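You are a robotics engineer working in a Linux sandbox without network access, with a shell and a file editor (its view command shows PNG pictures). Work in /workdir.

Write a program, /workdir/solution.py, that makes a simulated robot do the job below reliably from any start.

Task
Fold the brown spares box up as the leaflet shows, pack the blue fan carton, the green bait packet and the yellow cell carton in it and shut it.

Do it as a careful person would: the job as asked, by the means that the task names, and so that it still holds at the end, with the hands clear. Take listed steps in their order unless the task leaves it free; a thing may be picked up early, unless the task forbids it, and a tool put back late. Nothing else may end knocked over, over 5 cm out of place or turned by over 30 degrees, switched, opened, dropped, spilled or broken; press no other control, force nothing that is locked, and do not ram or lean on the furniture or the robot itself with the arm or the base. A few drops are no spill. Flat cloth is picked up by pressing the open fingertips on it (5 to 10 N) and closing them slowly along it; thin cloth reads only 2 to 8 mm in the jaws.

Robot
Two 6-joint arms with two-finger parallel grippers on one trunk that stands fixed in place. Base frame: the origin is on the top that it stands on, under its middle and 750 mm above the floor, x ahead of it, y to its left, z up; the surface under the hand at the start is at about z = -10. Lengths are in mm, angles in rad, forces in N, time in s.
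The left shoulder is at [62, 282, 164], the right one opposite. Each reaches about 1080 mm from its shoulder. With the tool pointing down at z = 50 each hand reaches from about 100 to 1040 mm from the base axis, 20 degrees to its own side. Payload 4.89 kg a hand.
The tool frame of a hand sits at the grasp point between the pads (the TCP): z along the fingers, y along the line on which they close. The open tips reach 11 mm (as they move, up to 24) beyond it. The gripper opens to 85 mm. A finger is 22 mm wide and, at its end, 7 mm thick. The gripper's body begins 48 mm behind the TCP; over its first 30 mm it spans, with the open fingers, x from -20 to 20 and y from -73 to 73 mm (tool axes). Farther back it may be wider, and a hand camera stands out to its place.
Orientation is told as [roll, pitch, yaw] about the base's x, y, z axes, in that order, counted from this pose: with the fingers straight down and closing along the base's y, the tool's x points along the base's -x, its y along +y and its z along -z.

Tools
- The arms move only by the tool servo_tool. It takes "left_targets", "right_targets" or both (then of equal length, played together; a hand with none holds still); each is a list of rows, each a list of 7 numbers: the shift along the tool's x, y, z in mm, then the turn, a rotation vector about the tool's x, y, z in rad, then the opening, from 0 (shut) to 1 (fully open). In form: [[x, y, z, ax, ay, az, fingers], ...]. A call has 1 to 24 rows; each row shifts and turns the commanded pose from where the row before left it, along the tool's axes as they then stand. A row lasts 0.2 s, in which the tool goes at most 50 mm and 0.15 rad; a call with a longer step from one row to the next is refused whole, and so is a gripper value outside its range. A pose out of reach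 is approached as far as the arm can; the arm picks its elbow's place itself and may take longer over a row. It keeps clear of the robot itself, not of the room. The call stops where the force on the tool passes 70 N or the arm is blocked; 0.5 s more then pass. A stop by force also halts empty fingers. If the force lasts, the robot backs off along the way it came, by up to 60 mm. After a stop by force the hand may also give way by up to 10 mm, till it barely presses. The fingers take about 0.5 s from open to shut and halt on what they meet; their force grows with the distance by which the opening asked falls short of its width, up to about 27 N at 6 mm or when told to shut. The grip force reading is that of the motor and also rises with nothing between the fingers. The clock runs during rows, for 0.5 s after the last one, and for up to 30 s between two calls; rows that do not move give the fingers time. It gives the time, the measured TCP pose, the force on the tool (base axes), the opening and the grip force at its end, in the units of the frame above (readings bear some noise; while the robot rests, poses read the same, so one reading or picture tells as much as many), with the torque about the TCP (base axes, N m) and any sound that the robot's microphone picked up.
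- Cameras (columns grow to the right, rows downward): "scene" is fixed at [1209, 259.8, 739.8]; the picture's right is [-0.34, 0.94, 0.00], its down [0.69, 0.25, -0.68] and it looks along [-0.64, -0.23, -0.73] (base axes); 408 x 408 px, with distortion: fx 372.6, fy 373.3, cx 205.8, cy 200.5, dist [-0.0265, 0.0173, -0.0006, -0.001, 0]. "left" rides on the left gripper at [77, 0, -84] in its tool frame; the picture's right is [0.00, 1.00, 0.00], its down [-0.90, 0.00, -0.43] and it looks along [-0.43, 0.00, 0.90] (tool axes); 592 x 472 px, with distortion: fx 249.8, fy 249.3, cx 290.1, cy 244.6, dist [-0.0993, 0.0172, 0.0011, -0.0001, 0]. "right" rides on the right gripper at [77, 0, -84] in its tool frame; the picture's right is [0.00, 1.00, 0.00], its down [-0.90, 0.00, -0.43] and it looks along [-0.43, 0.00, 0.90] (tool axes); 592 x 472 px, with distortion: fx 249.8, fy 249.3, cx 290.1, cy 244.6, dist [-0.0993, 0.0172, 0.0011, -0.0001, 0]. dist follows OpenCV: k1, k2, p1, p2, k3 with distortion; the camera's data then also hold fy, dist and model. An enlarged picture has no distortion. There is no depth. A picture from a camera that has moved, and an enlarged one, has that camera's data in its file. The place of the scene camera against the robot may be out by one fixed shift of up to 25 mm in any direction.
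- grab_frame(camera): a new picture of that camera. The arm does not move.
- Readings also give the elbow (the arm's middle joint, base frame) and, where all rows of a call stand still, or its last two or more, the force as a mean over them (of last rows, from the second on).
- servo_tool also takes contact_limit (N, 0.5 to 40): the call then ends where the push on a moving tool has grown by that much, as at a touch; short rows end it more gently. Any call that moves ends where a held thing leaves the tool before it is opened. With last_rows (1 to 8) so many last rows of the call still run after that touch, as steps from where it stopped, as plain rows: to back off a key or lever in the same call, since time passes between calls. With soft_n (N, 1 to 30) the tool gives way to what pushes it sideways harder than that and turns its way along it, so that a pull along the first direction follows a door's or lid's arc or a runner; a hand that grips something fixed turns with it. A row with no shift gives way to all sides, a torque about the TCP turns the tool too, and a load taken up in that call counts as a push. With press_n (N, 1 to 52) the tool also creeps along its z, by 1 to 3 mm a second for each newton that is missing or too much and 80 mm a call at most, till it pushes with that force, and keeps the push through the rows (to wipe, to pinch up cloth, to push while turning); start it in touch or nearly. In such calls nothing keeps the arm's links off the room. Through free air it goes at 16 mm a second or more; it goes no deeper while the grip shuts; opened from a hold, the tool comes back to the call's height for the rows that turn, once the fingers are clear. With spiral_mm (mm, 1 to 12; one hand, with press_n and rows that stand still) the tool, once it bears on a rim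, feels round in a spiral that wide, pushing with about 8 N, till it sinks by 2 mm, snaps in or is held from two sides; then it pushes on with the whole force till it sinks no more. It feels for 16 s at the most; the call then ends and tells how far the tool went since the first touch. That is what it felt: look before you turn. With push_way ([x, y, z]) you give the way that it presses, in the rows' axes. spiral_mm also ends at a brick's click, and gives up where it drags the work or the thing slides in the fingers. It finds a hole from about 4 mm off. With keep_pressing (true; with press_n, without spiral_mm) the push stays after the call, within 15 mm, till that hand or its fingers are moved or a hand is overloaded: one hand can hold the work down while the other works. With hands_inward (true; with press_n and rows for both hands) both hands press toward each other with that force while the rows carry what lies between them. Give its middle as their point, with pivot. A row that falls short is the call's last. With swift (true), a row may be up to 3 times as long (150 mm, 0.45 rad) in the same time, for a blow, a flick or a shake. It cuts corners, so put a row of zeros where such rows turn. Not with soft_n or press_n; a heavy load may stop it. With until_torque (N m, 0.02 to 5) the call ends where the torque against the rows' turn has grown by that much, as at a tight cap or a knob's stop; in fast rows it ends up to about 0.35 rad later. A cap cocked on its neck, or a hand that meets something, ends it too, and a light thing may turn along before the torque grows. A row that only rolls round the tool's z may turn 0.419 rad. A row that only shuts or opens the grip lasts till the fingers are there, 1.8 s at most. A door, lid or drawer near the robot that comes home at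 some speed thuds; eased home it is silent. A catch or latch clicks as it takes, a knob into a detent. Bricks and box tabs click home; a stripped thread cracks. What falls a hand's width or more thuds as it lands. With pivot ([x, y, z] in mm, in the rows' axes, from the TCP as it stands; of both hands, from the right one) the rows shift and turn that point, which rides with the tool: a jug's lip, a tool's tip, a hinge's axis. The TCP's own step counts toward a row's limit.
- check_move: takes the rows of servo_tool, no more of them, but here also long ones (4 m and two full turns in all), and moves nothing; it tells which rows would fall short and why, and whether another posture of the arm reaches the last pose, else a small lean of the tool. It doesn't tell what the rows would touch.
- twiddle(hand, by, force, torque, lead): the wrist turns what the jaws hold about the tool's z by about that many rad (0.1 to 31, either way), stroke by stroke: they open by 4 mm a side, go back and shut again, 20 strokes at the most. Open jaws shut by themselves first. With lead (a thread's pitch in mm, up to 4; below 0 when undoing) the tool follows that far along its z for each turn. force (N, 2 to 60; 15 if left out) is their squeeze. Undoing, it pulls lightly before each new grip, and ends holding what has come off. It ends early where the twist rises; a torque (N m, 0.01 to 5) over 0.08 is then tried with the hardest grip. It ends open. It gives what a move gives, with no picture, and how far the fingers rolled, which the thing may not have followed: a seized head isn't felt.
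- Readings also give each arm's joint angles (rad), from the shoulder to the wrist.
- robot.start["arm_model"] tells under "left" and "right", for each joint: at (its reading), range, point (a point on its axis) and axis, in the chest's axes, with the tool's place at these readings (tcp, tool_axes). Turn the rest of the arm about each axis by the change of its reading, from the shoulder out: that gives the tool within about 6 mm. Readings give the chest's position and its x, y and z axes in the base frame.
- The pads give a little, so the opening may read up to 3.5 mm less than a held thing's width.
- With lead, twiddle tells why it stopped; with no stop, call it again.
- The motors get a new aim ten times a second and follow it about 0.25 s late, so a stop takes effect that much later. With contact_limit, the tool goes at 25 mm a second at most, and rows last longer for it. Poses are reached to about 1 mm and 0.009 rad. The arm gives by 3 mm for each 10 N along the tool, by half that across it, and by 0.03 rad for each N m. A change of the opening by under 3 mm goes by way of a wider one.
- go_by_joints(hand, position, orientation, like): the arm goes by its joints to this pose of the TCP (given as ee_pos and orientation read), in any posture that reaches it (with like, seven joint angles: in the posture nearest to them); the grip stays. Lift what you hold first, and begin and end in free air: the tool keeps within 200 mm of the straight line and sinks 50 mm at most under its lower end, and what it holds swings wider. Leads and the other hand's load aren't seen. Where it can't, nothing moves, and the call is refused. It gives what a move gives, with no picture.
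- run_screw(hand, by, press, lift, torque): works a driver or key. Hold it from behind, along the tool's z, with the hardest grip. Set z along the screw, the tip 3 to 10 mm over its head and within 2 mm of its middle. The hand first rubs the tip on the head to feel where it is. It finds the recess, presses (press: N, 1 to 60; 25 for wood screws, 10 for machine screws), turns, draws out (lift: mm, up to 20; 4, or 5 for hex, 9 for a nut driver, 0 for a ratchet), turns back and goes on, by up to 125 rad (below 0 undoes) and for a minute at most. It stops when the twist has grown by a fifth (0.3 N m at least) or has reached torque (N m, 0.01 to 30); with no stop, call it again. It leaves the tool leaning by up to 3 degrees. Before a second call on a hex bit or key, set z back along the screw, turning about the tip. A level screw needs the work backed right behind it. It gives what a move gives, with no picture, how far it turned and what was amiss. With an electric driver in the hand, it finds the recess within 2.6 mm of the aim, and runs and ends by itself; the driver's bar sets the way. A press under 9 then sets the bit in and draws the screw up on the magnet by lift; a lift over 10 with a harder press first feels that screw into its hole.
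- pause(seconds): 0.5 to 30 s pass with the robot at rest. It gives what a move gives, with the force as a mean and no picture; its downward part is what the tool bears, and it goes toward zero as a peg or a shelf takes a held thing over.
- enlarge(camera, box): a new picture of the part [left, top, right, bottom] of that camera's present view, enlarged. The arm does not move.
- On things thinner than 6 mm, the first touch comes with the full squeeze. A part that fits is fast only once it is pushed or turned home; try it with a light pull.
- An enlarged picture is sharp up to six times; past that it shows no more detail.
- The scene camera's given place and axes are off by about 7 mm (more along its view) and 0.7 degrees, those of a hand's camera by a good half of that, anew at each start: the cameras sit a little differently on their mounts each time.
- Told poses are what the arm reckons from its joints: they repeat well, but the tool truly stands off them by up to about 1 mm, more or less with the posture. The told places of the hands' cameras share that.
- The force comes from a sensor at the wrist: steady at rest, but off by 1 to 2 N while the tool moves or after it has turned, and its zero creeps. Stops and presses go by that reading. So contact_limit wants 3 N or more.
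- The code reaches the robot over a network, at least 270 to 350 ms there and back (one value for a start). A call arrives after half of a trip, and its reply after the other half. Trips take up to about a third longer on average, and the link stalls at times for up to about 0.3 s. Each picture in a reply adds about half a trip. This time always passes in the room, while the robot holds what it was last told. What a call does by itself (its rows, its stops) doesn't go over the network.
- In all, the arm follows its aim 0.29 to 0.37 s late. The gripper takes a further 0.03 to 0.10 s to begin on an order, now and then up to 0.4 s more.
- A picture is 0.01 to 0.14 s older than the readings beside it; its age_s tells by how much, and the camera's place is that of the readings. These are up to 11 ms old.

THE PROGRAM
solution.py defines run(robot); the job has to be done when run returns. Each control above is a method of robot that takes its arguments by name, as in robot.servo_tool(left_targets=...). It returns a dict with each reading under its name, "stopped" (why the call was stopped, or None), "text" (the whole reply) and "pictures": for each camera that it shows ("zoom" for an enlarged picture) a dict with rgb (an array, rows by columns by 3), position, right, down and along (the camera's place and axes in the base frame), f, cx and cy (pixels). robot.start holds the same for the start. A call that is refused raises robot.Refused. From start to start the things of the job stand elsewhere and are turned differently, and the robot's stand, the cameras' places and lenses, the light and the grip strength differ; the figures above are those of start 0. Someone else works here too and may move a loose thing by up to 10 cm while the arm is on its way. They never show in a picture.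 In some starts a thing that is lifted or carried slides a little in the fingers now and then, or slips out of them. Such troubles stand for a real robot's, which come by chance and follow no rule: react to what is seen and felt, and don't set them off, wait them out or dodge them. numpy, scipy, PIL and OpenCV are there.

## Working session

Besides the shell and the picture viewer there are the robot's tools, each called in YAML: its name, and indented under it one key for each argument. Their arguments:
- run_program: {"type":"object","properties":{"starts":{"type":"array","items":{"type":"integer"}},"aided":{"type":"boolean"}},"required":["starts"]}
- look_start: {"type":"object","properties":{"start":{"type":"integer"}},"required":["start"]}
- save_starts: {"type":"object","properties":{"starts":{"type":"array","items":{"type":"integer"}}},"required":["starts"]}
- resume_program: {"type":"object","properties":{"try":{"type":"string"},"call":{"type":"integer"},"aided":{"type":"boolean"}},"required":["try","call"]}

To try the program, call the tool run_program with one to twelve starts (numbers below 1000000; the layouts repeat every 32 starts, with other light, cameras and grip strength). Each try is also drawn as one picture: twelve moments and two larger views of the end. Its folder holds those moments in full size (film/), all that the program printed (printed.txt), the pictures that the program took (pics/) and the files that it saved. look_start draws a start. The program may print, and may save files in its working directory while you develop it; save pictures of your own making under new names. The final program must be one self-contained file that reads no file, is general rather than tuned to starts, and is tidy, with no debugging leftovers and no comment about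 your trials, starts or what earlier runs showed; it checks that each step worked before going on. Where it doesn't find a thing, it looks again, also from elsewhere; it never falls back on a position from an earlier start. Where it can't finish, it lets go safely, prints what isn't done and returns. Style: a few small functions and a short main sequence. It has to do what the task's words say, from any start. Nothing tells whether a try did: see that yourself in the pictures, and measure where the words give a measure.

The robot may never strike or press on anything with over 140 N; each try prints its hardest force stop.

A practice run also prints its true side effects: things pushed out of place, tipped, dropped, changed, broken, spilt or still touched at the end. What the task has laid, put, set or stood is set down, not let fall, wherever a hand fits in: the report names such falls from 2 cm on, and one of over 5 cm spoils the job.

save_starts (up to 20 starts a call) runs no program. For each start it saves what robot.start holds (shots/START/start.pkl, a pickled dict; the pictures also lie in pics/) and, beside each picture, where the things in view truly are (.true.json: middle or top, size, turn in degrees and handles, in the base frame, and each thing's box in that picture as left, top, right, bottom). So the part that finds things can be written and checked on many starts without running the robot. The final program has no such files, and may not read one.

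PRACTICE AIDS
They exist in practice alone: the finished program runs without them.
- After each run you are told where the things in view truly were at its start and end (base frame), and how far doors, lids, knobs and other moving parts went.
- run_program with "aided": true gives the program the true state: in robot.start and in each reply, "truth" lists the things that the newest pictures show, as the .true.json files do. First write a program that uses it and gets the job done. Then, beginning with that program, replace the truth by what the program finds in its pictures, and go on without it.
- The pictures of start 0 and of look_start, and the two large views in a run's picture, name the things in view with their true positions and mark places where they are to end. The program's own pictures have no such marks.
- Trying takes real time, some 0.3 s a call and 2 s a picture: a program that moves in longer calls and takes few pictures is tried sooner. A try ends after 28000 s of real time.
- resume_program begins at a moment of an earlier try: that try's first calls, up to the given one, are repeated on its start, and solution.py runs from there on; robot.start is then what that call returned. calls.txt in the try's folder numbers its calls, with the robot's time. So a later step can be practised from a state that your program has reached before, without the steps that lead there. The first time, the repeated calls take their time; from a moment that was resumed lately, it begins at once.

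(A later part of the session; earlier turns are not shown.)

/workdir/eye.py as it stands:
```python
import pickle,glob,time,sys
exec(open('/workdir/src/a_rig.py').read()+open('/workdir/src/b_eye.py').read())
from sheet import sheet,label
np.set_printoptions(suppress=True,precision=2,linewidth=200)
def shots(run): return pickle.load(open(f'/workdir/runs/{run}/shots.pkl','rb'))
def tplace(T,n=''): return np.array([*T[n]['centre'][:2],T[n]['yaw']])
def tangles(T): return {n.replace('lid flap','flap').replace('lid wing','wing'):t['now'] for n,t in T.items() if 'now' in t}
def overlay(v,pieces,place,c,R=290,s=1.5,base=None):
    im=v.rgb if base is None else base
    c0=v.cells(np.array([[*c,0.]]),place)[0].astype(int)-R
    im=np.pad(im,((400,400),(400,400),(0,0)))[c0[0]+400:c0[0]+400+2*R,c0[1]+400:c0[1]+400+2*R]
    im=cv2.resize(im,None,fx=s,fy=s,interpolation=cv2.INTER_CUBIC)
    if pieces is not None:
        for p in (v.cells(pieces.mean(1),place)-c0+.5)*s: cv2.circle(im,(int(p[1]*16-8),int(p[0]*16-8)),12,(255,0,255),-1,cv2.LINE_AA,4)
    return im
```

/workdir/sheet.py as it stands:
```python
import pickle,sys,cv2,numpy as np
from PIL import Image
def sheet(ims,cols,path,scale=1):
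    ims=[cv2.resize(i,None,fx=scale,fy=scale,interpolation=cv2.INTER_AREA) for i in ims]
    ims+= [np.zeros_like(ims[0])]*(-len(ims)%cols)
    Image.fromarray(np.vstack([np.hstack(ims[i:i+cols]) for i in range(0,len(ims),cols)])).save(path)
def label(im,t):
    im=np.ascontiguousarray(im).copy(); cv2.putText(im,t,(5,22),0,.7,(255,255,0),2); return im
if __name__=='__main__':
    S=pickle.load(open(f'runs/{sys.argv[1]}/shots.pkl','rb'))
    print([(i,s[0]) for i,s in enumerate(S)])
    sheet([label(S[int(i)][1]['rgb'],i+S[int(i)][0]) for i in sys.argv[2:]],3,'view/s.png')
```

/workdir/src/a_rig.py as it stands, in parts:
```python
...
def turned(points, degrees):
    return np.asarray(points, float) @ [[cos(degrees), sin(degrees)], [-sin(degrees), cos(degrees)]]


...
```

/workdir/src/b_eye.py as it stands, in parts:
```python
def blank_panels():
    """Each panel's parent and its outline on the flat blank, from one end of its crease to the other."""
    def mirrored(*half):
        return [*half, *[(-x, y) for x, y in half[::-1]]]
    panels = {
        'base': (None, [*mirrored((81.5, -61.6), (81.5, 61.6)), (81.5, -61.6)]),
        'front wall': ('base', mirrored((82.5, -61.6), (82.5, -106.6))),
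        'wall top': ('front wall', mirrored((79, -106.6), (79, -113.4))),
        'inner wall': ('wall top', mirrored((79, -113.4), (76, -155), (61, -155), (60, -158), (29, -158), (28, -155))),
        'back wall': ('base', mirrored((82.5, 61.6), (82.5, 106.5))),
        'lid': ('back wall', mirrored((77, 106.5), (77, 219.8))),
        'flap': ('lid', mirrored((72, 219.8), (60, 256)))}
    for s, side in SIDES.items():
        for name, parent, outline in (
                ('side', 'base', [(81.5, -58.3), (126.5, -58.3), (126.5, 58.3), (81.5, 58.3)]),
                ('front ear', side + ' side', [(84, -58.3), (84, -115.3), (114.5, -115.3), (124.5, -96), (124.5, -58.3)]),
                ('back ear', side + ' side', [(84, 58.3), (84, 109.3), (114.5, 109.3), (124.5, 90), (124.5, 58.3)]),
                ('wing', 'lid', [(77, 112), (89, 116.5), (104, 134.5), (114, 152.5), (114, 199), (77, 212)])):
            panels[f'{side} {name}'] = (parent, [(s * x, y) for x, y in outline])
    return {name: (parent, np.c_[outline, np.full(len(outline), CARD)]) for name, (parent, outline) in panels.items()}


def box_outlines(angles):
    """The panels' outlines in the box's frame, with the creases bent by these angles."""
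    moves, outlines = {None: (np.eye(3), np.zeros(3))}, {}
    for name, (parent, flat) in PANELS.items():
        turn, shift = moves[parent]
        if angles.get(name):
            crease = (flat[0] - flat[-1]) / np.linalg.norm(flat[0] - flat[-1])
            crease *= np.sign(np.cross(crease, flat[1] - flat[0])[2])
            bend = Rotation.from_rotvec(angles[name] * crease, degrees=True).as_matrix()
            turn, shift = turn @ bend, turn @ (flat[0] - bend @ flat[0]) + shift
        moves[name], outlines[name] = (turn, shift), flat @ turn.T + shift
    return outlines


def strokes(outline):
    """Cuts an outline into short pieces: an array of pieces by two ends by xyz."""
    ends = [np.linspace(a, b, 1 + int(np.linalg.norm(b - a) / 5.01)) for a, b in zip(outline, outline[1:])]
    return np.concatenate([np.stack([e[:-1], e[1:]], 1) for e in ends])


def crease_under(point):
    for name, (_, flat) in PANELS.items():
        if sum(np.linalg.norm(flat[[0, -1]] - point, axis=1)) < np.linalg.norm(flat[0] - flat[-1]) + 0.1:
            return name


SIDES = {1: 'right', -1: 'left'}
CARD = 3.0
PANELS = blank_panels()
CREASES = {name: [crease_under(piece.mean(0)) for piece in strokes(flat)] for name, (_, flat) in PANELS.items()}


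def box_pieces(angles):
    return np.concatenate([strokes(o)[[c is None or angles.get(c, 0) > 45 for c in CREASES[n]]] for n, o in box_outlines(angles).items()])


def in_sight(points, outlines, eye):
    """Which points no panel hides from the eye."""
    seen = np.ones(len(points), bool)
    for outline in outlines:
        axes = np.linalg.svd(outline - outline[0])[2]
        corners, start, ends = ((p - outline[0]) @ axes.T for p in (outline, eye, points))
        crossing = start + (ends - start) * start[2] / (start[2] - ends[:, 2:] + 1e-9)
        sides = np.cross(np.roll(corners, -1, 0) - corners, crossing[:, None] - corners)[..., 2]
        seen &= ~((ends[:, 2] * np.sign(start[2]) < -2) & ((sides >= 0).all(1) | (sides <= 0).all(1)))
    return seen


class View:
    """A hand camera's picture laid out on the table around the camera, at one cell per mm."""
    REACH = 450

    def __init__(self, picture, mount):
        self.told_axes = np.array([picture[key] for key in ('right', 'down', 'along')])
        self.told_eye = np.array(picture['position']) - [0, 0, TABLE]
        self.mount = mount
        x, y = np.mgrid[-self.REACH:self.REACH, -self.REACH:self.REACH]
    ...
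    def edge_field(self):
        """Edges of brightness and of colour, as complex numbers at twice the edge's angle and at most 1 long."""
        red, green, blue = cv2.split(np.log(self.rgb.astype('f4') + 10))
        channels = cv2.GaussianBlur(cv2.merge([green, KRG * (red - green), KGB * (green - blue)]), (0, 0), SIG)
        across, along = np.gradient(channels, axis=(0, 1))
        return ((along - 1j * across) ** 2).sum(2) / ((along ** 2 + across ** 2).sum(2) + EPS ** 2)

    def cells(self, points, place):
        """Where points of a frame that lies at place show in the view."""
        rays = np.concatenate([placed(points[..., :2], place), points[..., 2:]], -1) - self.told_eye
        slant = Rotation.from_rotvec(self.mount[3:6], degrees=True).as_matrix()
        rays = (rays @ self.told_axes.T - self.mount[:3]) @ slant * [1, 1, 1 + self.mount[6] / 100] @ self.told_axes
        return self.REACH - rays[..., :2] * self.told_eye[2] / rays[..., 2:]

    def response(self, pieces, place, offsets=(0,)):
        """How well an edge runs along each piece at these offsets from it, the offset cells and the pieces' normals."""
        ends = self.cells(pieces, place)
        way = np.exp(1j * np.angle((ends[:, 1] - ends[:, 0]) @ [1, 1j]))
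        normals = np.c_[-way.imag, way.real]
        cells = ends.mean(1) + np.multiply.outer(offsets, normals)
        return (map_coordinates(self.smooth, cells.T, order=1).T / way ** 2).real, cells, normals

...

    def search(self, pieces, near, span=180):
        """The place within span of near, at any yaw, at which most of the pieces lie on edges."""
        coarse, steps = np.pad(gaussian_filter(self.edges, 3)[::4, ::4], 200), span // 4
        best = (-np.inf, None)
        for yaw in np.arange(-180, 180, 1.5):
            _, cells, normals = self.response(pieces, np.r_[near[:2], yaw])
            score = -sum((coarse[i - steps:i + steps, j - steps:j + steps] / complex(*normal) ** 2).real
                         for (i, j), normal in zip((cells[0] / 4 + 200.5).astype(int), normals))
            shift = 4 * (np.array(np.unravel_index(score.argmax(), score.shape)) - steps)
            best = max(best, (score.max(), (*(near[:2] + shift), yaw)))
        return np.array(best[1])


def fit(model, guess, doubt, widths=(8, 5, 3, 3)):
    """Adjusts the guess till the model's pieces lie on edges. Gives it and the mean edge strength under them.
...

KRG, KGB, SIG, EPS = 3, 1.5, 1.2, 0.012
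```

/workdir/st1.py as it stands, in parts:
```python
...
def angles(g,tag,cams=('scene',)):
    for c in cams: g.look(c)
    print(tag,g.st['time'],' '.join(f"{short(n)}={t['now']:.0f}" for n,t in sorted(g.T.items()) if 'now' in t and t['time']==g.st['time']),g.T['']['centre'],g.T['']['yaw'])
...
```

```bash
cd /workdir && python - <<'E'
s=open('src/b_eye.py').read()
a=s.index('def box_outlines'); b=s.index('class View')
s=s[:a]+'''def strokes(outline):
    """Cuts an outline into short pieces: an array of pieces by two ends by xyz."""
    ends = [np.linspace(a, b, 1 + int(np.linalg.norm(b - a) / 5)) for a, b in zip(outline, outline[1:])]
    return np.concatenate([np.stack([e[:-1], e[1:]], 1) for e in ends])


def crease_under(point):
    for name, (_, flat) in PANELS.items():
        if np.linalg.norm(flat[[0, -1]] - point, axis=1).sum() < np.linalg.norm(flat[0] - flat[-1]) + 0.1:
            return name


SIDES = {1: 'right', -1: 'left'}
CARD = 3.0
PANELS = blank_panels()
CREASES = {name: [crease_under(piece.mean(0)) for piece in strokes(flat)] for name, (_, flat) in PANELS.items()}


def lineage(name):
    return [name, *lineage(PANELS[name][0])] if name != 'base' else []


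def folded(points, name, angles):
    """Where points of a flat panel come to lie when the creases are bent by these angles."""
    for link in lineage(name):
        flat = PANELS[link][1]
        crease = (flat[0] - flat[-1]) / np.linalg.norm(flat[0] - flat[-1])
        angle = angles.get(link, 0) * np.sign(np.cross(crease, flat[1] - flat[0])[2])
        points = (points - flat[0]) @ Rotation.from_rotvec(-angle * crease, degrees=True).as_matrix() + flat[0]
    return points


def visible_pieces(names, angles, eye):
    """The cut edges and bent creases of these panels, as far as no panel hides them from the eye."""
    pieces = np.concatenate([folded(strokes(PANELS[name][1]), name, angles)[[not c or angles.get(c, 0) > 45 for c in CREASES[name]]]
                             for name in names])
    for name, (_, flat) in PANELS.items():
        outline = folded(flat, name, angles)
        axes = np.linalg.svd(outline - outline[0])[2]
        corners, start, ends = ((p - outline[0]) @ axes.T for p in (outline, eye, pieces.mean(1)))
        crossing = start + (ends - start) * start[2] / (start[2] - ends[:, 2:] + 1e-9)
        sides = np.cross(np.roll(corners, -1, 0) - corners, crossing[:, None] - corners)[..., 2]
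        pieces = pieces[~((ends[:, 2] * np.sign(start[2]) < -2) & ((sides >= 0).all(1) | (sides <= 0).all(1)))]
    return pieces


'''+s[b:]
s=s.replace(" * [1, 1, 1 + self.mount[6] / 100]","").replace("self.mount[3:6]","self.mount[3:]")
s=s.replace("-115.3","-116.3").replace("109.3","110.3")
s=s.replace("""    def search(self""",'''    def eye(self, place):
        return np.r_[turned(self.told_eye[:2] - place[:2], -place[2]), self.told_eye[2]]

    def bend(self, name, angles, place):
        """The angle of a crease at which its panels' edges show best."""
        names = [other for other in PANELS if name in lineage(other)]

        def score(angle):
            strength = self.response(visible_pieces(names, {**angles, name: angle}, self.eye(place)), place)[0]
            return strength.sum() / (strength.size + 8)
        return max(range(-40, 131, 2) if 'ear' in name else range(0, 131, 2), key=score)

    def search(self''')
open('src/b_eye.py','w').write(s)
E
cat > t3.py <<'E'
from eye import *
TRAY={f'{a} {b}':90 for a in('left','right') for b in('side','front ear')}|{'front wall':90,'wall top':90,'inner wall':90}
def calib(S):
    mount=np.zeros(6); V=[View(s[1],mount) for s in S]; flat=visible_pieces(PANELS,{},np.array([0,0,300]))
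    def model(x):
        mount[:]=x[3:]; return [(v,flat,x[:3]) for v in V]
    x,q=fit(model,np.r_[tplace(S[0][2])+[4,4,1],mount],np.r_[20,20,5,4,4,8,.6,.6,.6],(14,10,6,4,3,3)); return x[3:]
CH={'side1':['left side','right side'],'side2':['left side','right side'],'held':['left side','right side'],'backears':['left back ear','right back ear'],'tray2':['left back ear','right back ear'],'frontears':['left front ear','right front ear'],'lhold':['left front ear','right front ear'],'lidheld':['left wing','right wing'],'wings':['left wing','right wing','flap'],'flap':['flap'],'back':['back wall'],'shut':['lid']}
ims=[]
for run in sys.argv[1:]:
    S=shots(run); M={h:calib([s for s in S if s[0]=='survey' and s[1]['hand']==h]) for h in('left','right')}
    for tag,p,T,t in S:
        if tag in('survey','items','shutting') or ' ' in tag: continue
        v=View(p,M[p['hand']]); A={n:(0 if abs(a)<3 else a) for n,a in tangles(T).items()}
        if A['inner wall']>80: A.update(TRAY)
        if tag=='shut': A['lid']=A['back wall']=90
        tp=tplace(T) if T['']['time']==t else np.r_[T['inside']['top'][:2]-turned((0,1.7),T['inside']['yaw']),T['inside']['yaw']]
        steady=[n for n in PANELS if all(A.get(k,0) in(0,90) for k in lineage(n))]
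        P=visible_pieces(steady,A,v.eye(tp)); t0=time.time()
        x,q=fit(lambda x:[(v,P,x)],tp+[4,-4,1],[20,20,5],(12,8,5,3,3))
        q2=max(fit(lambda x:[(v,P,x)],tp+d,[20,20,5],(12,8,5,3,3))[1] for d in([30,0,0],[0,30,0],[-20,-40,8]))
        print(tag,p['hand'][0],len(P),x-tp,round(q,2),round(q2,2),*[f"{v.bend(n,A,x)}/{tangles(T)[n]:.0f}" for n in CH.get(tag,[])])
        if tag in('lhold','frontears','tray2','flap','back','shut'): ims.append(overlay(v,P,x,(0,40),190,1.5))
sheet(ims[:9],3,'view/s.png')
E
time python t3.py 049_start16 049_start28
```

```text
flat l 339 [-0.38 -1.28  0.24] 0.34 0.21
held l 339 [0.19 0.4  0.15] 0.55 0.18 0/0 0/0
side1 l 284 [ 0.09 -0.25  0.03] 0.48 0.15 92/88 0/0
side1 l 284 [-0.18 -0.21  0.07] 0.64 0.25 92/88 0/0
side1 l 284 [ 0.92 -1.65 -0.03] 0.67 0.25 86/88 0/0
side2 l 229 [ 3.34 -1.19  0.37] 0.48 0.23 86/88 94/87
backears l 227 [ 2.36 -1.41  0.05] 0.48 0.2 58/61 90/60
lhold r 221 [ 0.75 -0.35  0.38] 0.52 0.23 -38/-20 -12/-16
frontears r 219 [ 1.57  0.77 -0.59] 0.55 0.23 68/79 94/78
front r 306 [ 3.08  0.25 -0.09] 0.54 0.25
tray r 306 [ 2.97 -1.45 -0.13] 0.56 0.27
tray2 l 423 [ 2.16 -0.34 -0.08] 0.52 0.18 68/92 98/92
tray2 l 429 [3.   0.71 0.28] 0.39 0.35 94/92 94/92
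lidheld l 429 [ 2.04 -0.25  0.08] 0.32 0.25 0/0 0/0
wings l 415 [2.6  0.1  0.11] 0.3 0.29 102/98 118/98 0/0
flap l 405 [ 1.56 -1.62  0.42] 0.29 0.4 52/53
flap l 399 [ 2.56 -0.99  0.35] 0.49 0.14 54/52
back l 307 [ 2.29 -1.94 -1.14] 0.57 0.29 42/47
packed l 309 [ 2.52 -3.35 -1.01] 0.54 0.23
packed l 307 [ 3.65 -3.43 -1.34] 0.53 0.25
packed l 307 [ 3.17 -2.87 -1.01] 0.54 0.26
shut r 293 [ 0.61 -0.29  0.55] 0.68 0.32 90/92
flat l 339 [0.51 1.67 0.55] 0.62 0.23
held l 339 [0.86 2.09 0.58] 0.56 0.21 0/0 0/0
side1 l 284 [1.24 1.96 0.2 ] 0.52 0.22 98/87 0/0
side1 l 284 [0.15 2.13 0.12] 0.63 0.22 90/87 0/0
side1 l 284 [ 0.56  1.46 -0.13] 0.66 0.34 84/87 0/0
side2 l 229 [2.28 0.45 1.15] 0.47 0.29 84/87 88/87
backears l 227 [2.41 0.74 1.09] 0.47 0.21 54/60 90/62
lhold r 221 [-0.35  0.16  0.4 ] 0.58 0.37 -16/-13 -12/-14
frontears r 219 [0.19 0.08 0.55] 0.56 0.33 70/79 96/79
front r 306 [1.72 0.02 0.94] 0.57 0.22
tray r 306 [ 1.92 -0.8   1.15] 0.59 0.23
tray2 l 423 [2.   1.75 0.52] 0.48 0.21 98/91 98/93
tray2 l 428 [3.15 1.82 0.69] 0.35 0.32 92/91 94/93
lidheld l 428 [3.04 1.18 0.64] 0.3 0.27 0/0 0/0
wings l 414 [2.82 1.35 0.69] 0.29 0.32 98/97 94/97 0/0
flap l 404 [ 2.45 -1.1   1.49] 0.27 0.4 48/53
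flap l 399 [2.25 1.23 0.13] 0.44 0.18 56/53
back l 307 [ 2.59 -1.45 -0.93] 0.49 0.23 40/47
packed l 309 [ 2.17 -1.27 -0.94] 0.49 0.24
packed l 307 [ 2.99 -0.86 -0.48] 0.49 0.28
packed l 307 [ 2.42 -1.23 -0.89] 0.48 0.26
shut r 293 [-0.82 -0.85  0.08] 0.73 0.41 92/92
real	0m25.651s
user	0m24.950s
sys	0m0.779s
```

View /workdir/view/s.png

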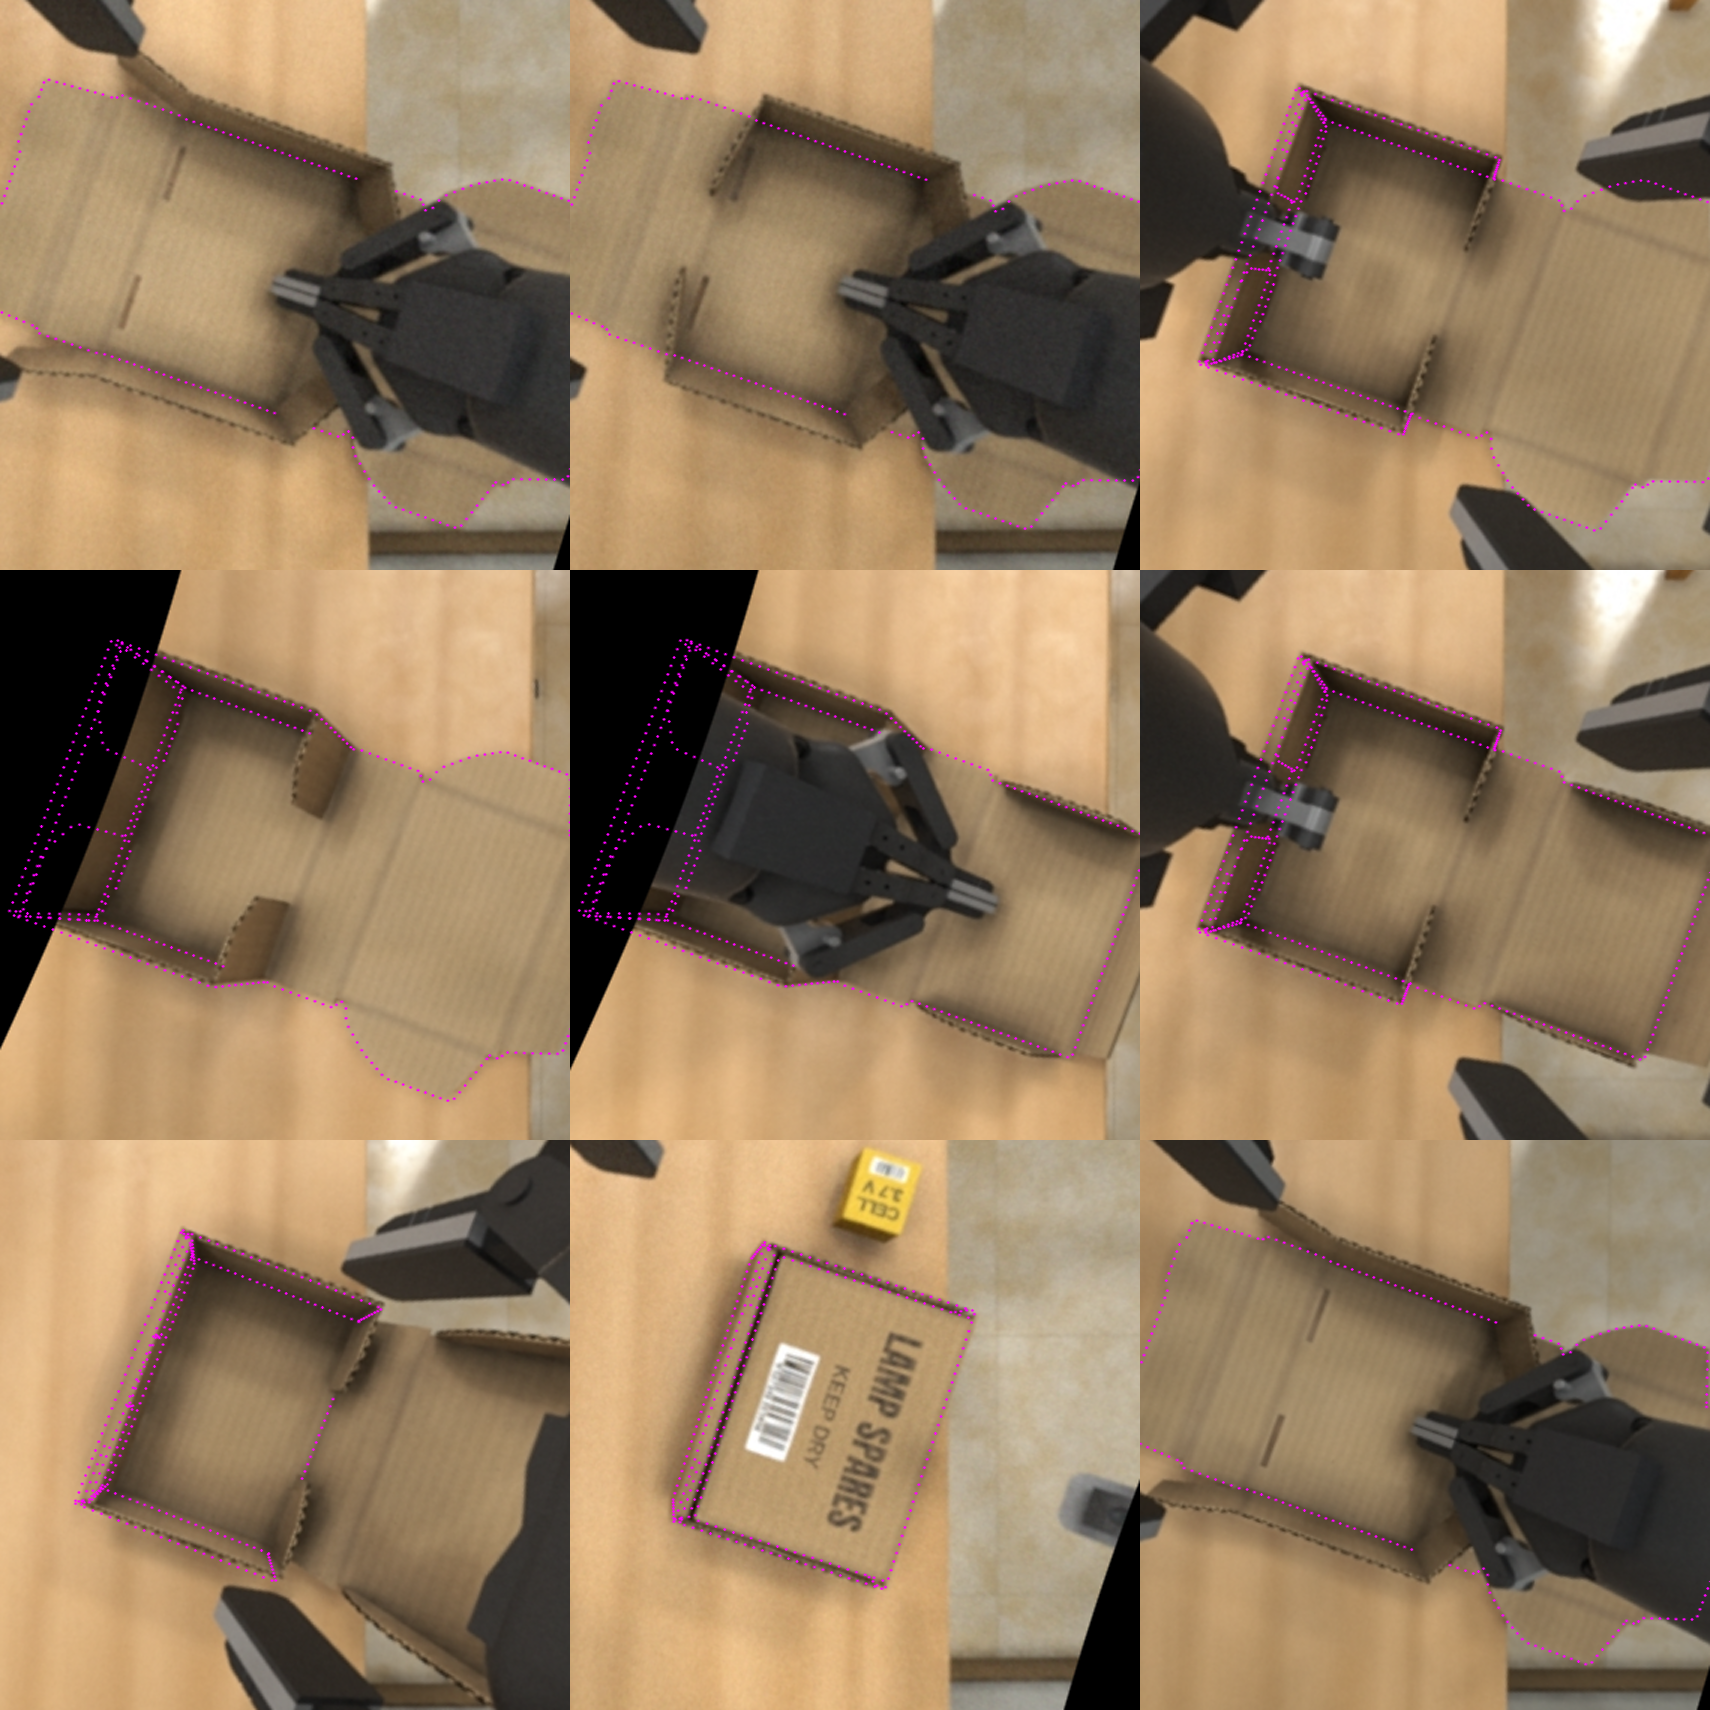

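```bash
cd /workdir && python - <<'E'
s=open('src/b_eye.py').read()
s=s.replace("""        'base': (None, [*mirrored((81.5, -61.6), (81.5, 61.6)), (81.5, -61.6)]),\n""","")
s=s.replace("""        channels = cv2.GaussianBlur(cv2.merge([green, KRG * (red - green), KGB * (green - blue)]), (0, 0), SIG)
        across, along = np.gradient(channels, axis=(0, 1))
        return ((along - 1j * across) ** 2).sum(2) / ((along ** 2 + across ** 2).sum(2) + EPS ** 2)
""","""        channels = cv2.merge([green, KRG * (red - green), KGB * (green - blue)])
        detail = cv2.GaussianBlur(channels, (0, 0), SIG) - HP * cv2.GaussianBlur(channels, (0, 0), 5)
        across, along = np.gradient(detail, axis=(0, 1))
        field = ((along - 1j * across) ** 2).sum(2)
        return field / (abs(field) + LOC * gaussian_filter(abs(field), 4) + EPS ** 2)
""").replace("KRG, KGB, SIG, EPS = 3, 1.5, 1.2, 0.012","KRG, KGB, SIG, EPS, HP, LOC = 3, 1.5, 1.2, 0.008, 1, 1")
open('src/b_eye.py','w').write(s)
E
cat > t3.py <<'E'
from eye import *
import eye
TRAY={f'{a} side':90 for a in('left','right')}|{'front wall':90,'wall top':90,'inner wall':90}
def calib(S):
    mount=np.zeros(6); V=[View(s[1],mount) for s in S]; flat=visible_pieces(PANELS,{},np.array([0,0,300]))
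    def model(x):
        mount[:]=x[3:]; return [(v,flat,x[:3]) for v in V]
    x,q=fit(model,np.r_[tplace(S[0][2])+[4,4,1],mount],np.r_[20,20,5,4,4,8,.6,.6,.6],(14,10,6,4,3,3)); return x[3:]
CH={'side1':['left side','right side'],'side2':['left side','right side'],'held':['left side','right side'],'backears':['left back ear','right back ear'],'tray2':['left back ear','right back ear'],'frontears':['left front ear','right front ear'],'lhold':['left front ear','right front ear'],'lidheld':['left wing','right wing'],'wings':['left wing','right wing','flap'],'flap':['flap'],'back':['back wall'],'shut':['lid']}
def one(a):
    run,par=a; eye.__dict__.update(par); out=[]
    S=shots(run); M={h:calib([s for s in S if s[0]=='survey' and s[1]['hand']==h]) for h in('left','right')}
    for tag,p,T,t in S:
        if tag in('survey','items','shutting') or ' ' in tag: continue
        v=View(p,M[p['hand']]); A={n:(0 if abs(a)<3 else a) for n,a in tangles(T).items()}
        if A['inner wall']>80: A.update(TRAY)
        if tag=='shut': A['lid']=A['back wall']=90
        tp=tplace(T) if T['']['time']==t else np.r_[T['inside']['top'][:2]-turned((0,1.7),T['inside']['yaw']),T['inside']['yaw']]
        steady=[n for n in PANELS if all(A.get(k,0) in(0,90) for k in lineage(n))]
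        P=visible_pieces(steady,A,v.eye(tp))
        x,q=fit(lambda x:[(v,P,x)],tp+[2,-2,.7],[20,20,5],(6,4,3,3))
        q2=max(fit(lambda x:[(v,P,x)],tp+d,[20,20,5],(12,8,5,3,3))[1] for d in([30,0,0],[0,30,0],[-20,-40,8]))
        out.append((tag,x-tp,q,q2,[v.bend(n,A,x)-tangles(T)[n] for n in CH.get(tag,[])]))
    return out
if __name__=='__main__':
  from multiprocessing import Pool
  for par in eval(sys.argv[1]):
    O=sum(Pool(4).map(one,[(r,par) for r in sys.argv[2:]]),[]); E=np.array([o[1] for o in O]); B=np.abs(sum([o[4] for o in O],[]))
    print(par,'mean',E.mean(0),'sd',E.std(0),'max',abs(E).max(0),'q',np.percentile([o[2] for o in O],[0,50]),'q2/q',np.percentile([o[3]/o[2] for o in O],[50,100]),'bend',np.percentile(B,[50,90,100]))
  if len(eval(sys.argv[1]))==1:
    for tag in dict.fromkeys(o[0] for o in O):
        o=[o for o in O if o[0]==tag]; E=np.array([k[1] for k in o]); print(tag,E.mean(0),abs(E).max(0),np.array([min(k[2] for k in o)]),np.round(sum([k[4] for k in o],[])))
E
nproc; time python t3.py "[{},{'HP':0,'LOC':0,'EPS':.012},{'LOC':0},{'LOC':2},{'SIG':.8},{'EPS':.005},{'KRG':1.5,'KGB':1},{'KRG':5,'KGB':2}]" 049_start16 049_start28; python t3.py "[{}]" 049_start16 049_start28
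```

```text
2
{} mean [0.69 0.61 0.17] sd [0.66 1.11 0.4 ] max [2.19 2.75 1.09] q [0.14 0.28] q2/q [0.44 1.52] bend [ 2.5  16.83 29.9 ]
{'HP': 0, 'LOC': 0, 'EPS': 0.012} mean [ 1.53 -0.22  0.16] sd [1.03 1.16 0.38] max [3.36 2.47 0.98] q [0.33 0.58] q2/q [0.43 1.4 ] bend [ 2.5  18.26 29.6 ]
{'LOC': 0} mean [ 1.61 -0.39  0.36] sd [1.23 1.28 0.43] max [4.22 3.35 1.29] q [0.22 0.47] q2/q [0.5  2.02] bend [ 3.6  16.93 29.9 ]
{'LOC': 2} mean [0.62 0.62 0.11] sd [0.71 1.1  0.41] max [2.3  2.8  1.08] q [0.1 0.2] q2/q [0.43 1.47] bend [ 2.2  17.56 37.  ]
{'SIG': 0.8} mean [0.67 0.66 0.13] sd [0.68 1.07 0.42] max [2.22 2.67 1.02] q [0.13 0.26] q2/q [0.43 1.45] bend [ 1.65 17.08 29.9 ]
{'EPS': 0.005} mean [0.66 0.6  0.16] sd [0.66 1.13 0.4 ] max [2.14 2.77 1.08] q [0.14 0.28] q2/q [0.45 1.48] bend [ 2.65 16.83 29.9 ]
{'KRG': 1.5, 'KGB': 1} mean [0.73 0.64 0.13] sd [0.71 1.16 0.4 ] max [2.12 2.89 1.09] q [0.14 0.27] q2/q [0.46 1.54] bend [ 2.5  21.41 37.  ]
{'KRG': 5, 'KGB': 2} mean [0.75 0.57 0.19] sd [0.72 1.08 0.42] max [2.39 2.53 1.12] q [0.13 0.28] q2/q [0.44 1.57] bend [ 2.45 17.35 29.9 ]
{} mean [0.69 0.61 0.17] sd [0.66 1.11 0.4 ] max [2.19 2.75 1.09] q [0.14 0.28] q2/q [0.44 1.52] bend [ 2.5  16.83 29.9 ]
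flat [0.02 0.29 0.45] [0.4  1.54 0.56] [0.18] []
held [0.62 1.06 0.4 ] [0.91 2.02 0.58] [0.31] [-0. -0. -0. -0.]
side1 [0.38 0.57 0.05] [1.32 2.04 0.28] [0.27] [ 4. -0.  4. -0. -2. -0.  3. -0.  3. -0. -1. -0.]
side2 [1.04 0.31 0.23] [1.28 0.93 0.74] [0.24] [-2.  5. -3. -1.]
backears [1.33 0.17 0.26] [1.41 1.18 0.72] [0.23] [29. 30. 30. 28.]
lhold [0.07 0.43 0.41] [0.31 0.48 0.48] [0.3] [ 4.  4. -3.  2.]
frontears [0.68 0.69 0.  ] [1.28 1.09 0.54] [0.31] [ 3. 16. 19. 17.]
front [1.09 0.78 0.13] [1.23 1.16 0.85] [0.29] []
tray [ 0.83 -0.25  0.05] [1.17 0.28 0.94] [0.31] []
tray2 [ 1.07  0.96 -0.04] [1.73 1.82 0.35] [0.18] [ 4.  4.  0.  2.  7. -9.  1.  1.]
lidheld [1.4  0.5  0.02] [2.13 1.21 0.33] [0.17] [-0. -0. -0. -0.]
wings [1.89 0.51 0.16] [2.19 1.1  0.46] [0.14] [14. 14. -0. 17. 13.  0.]
flap [ 0.78 -0.37  0.29] [1.64 1.92 1.09] [0.14] [-5. -0. -3.  1.]
back [ 0.34  1.94 -0.07] [0.56 2.51 0.17] [0.28] [  1. -11.]
packed [0.38 1.62 0.26] [1.26 2.75 0.53] [0.26] []
shut [-0.21 -0.7   0.21] [0.73 1.04 0.32] [0.38] [-2. -2.]
real	1m35.448s
user	3m1.523s
sys	0m3.624s
```

```bash
cd /workdir
cat > t4.py <<'E'
from eye import *
ims=[]
for run in sys.argv[1:]:
    S=shots(run); idx=[i for i,s in enumerate(S) if s[0] in('items','packed') or ' ' in s[0]]
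    ims+=[label(S[i][1]['rgb'],S[i][0]) for i in ([idx[0],idx[2],idx[3],idx[6],idx[8],idx[10]] if '16' in run else [idx[0],idx[8],idx[6]])]
sheet(ims,3,'view/s.png')
E
python t4.py 049_start16 049_start28
```

```text
(no output)
```

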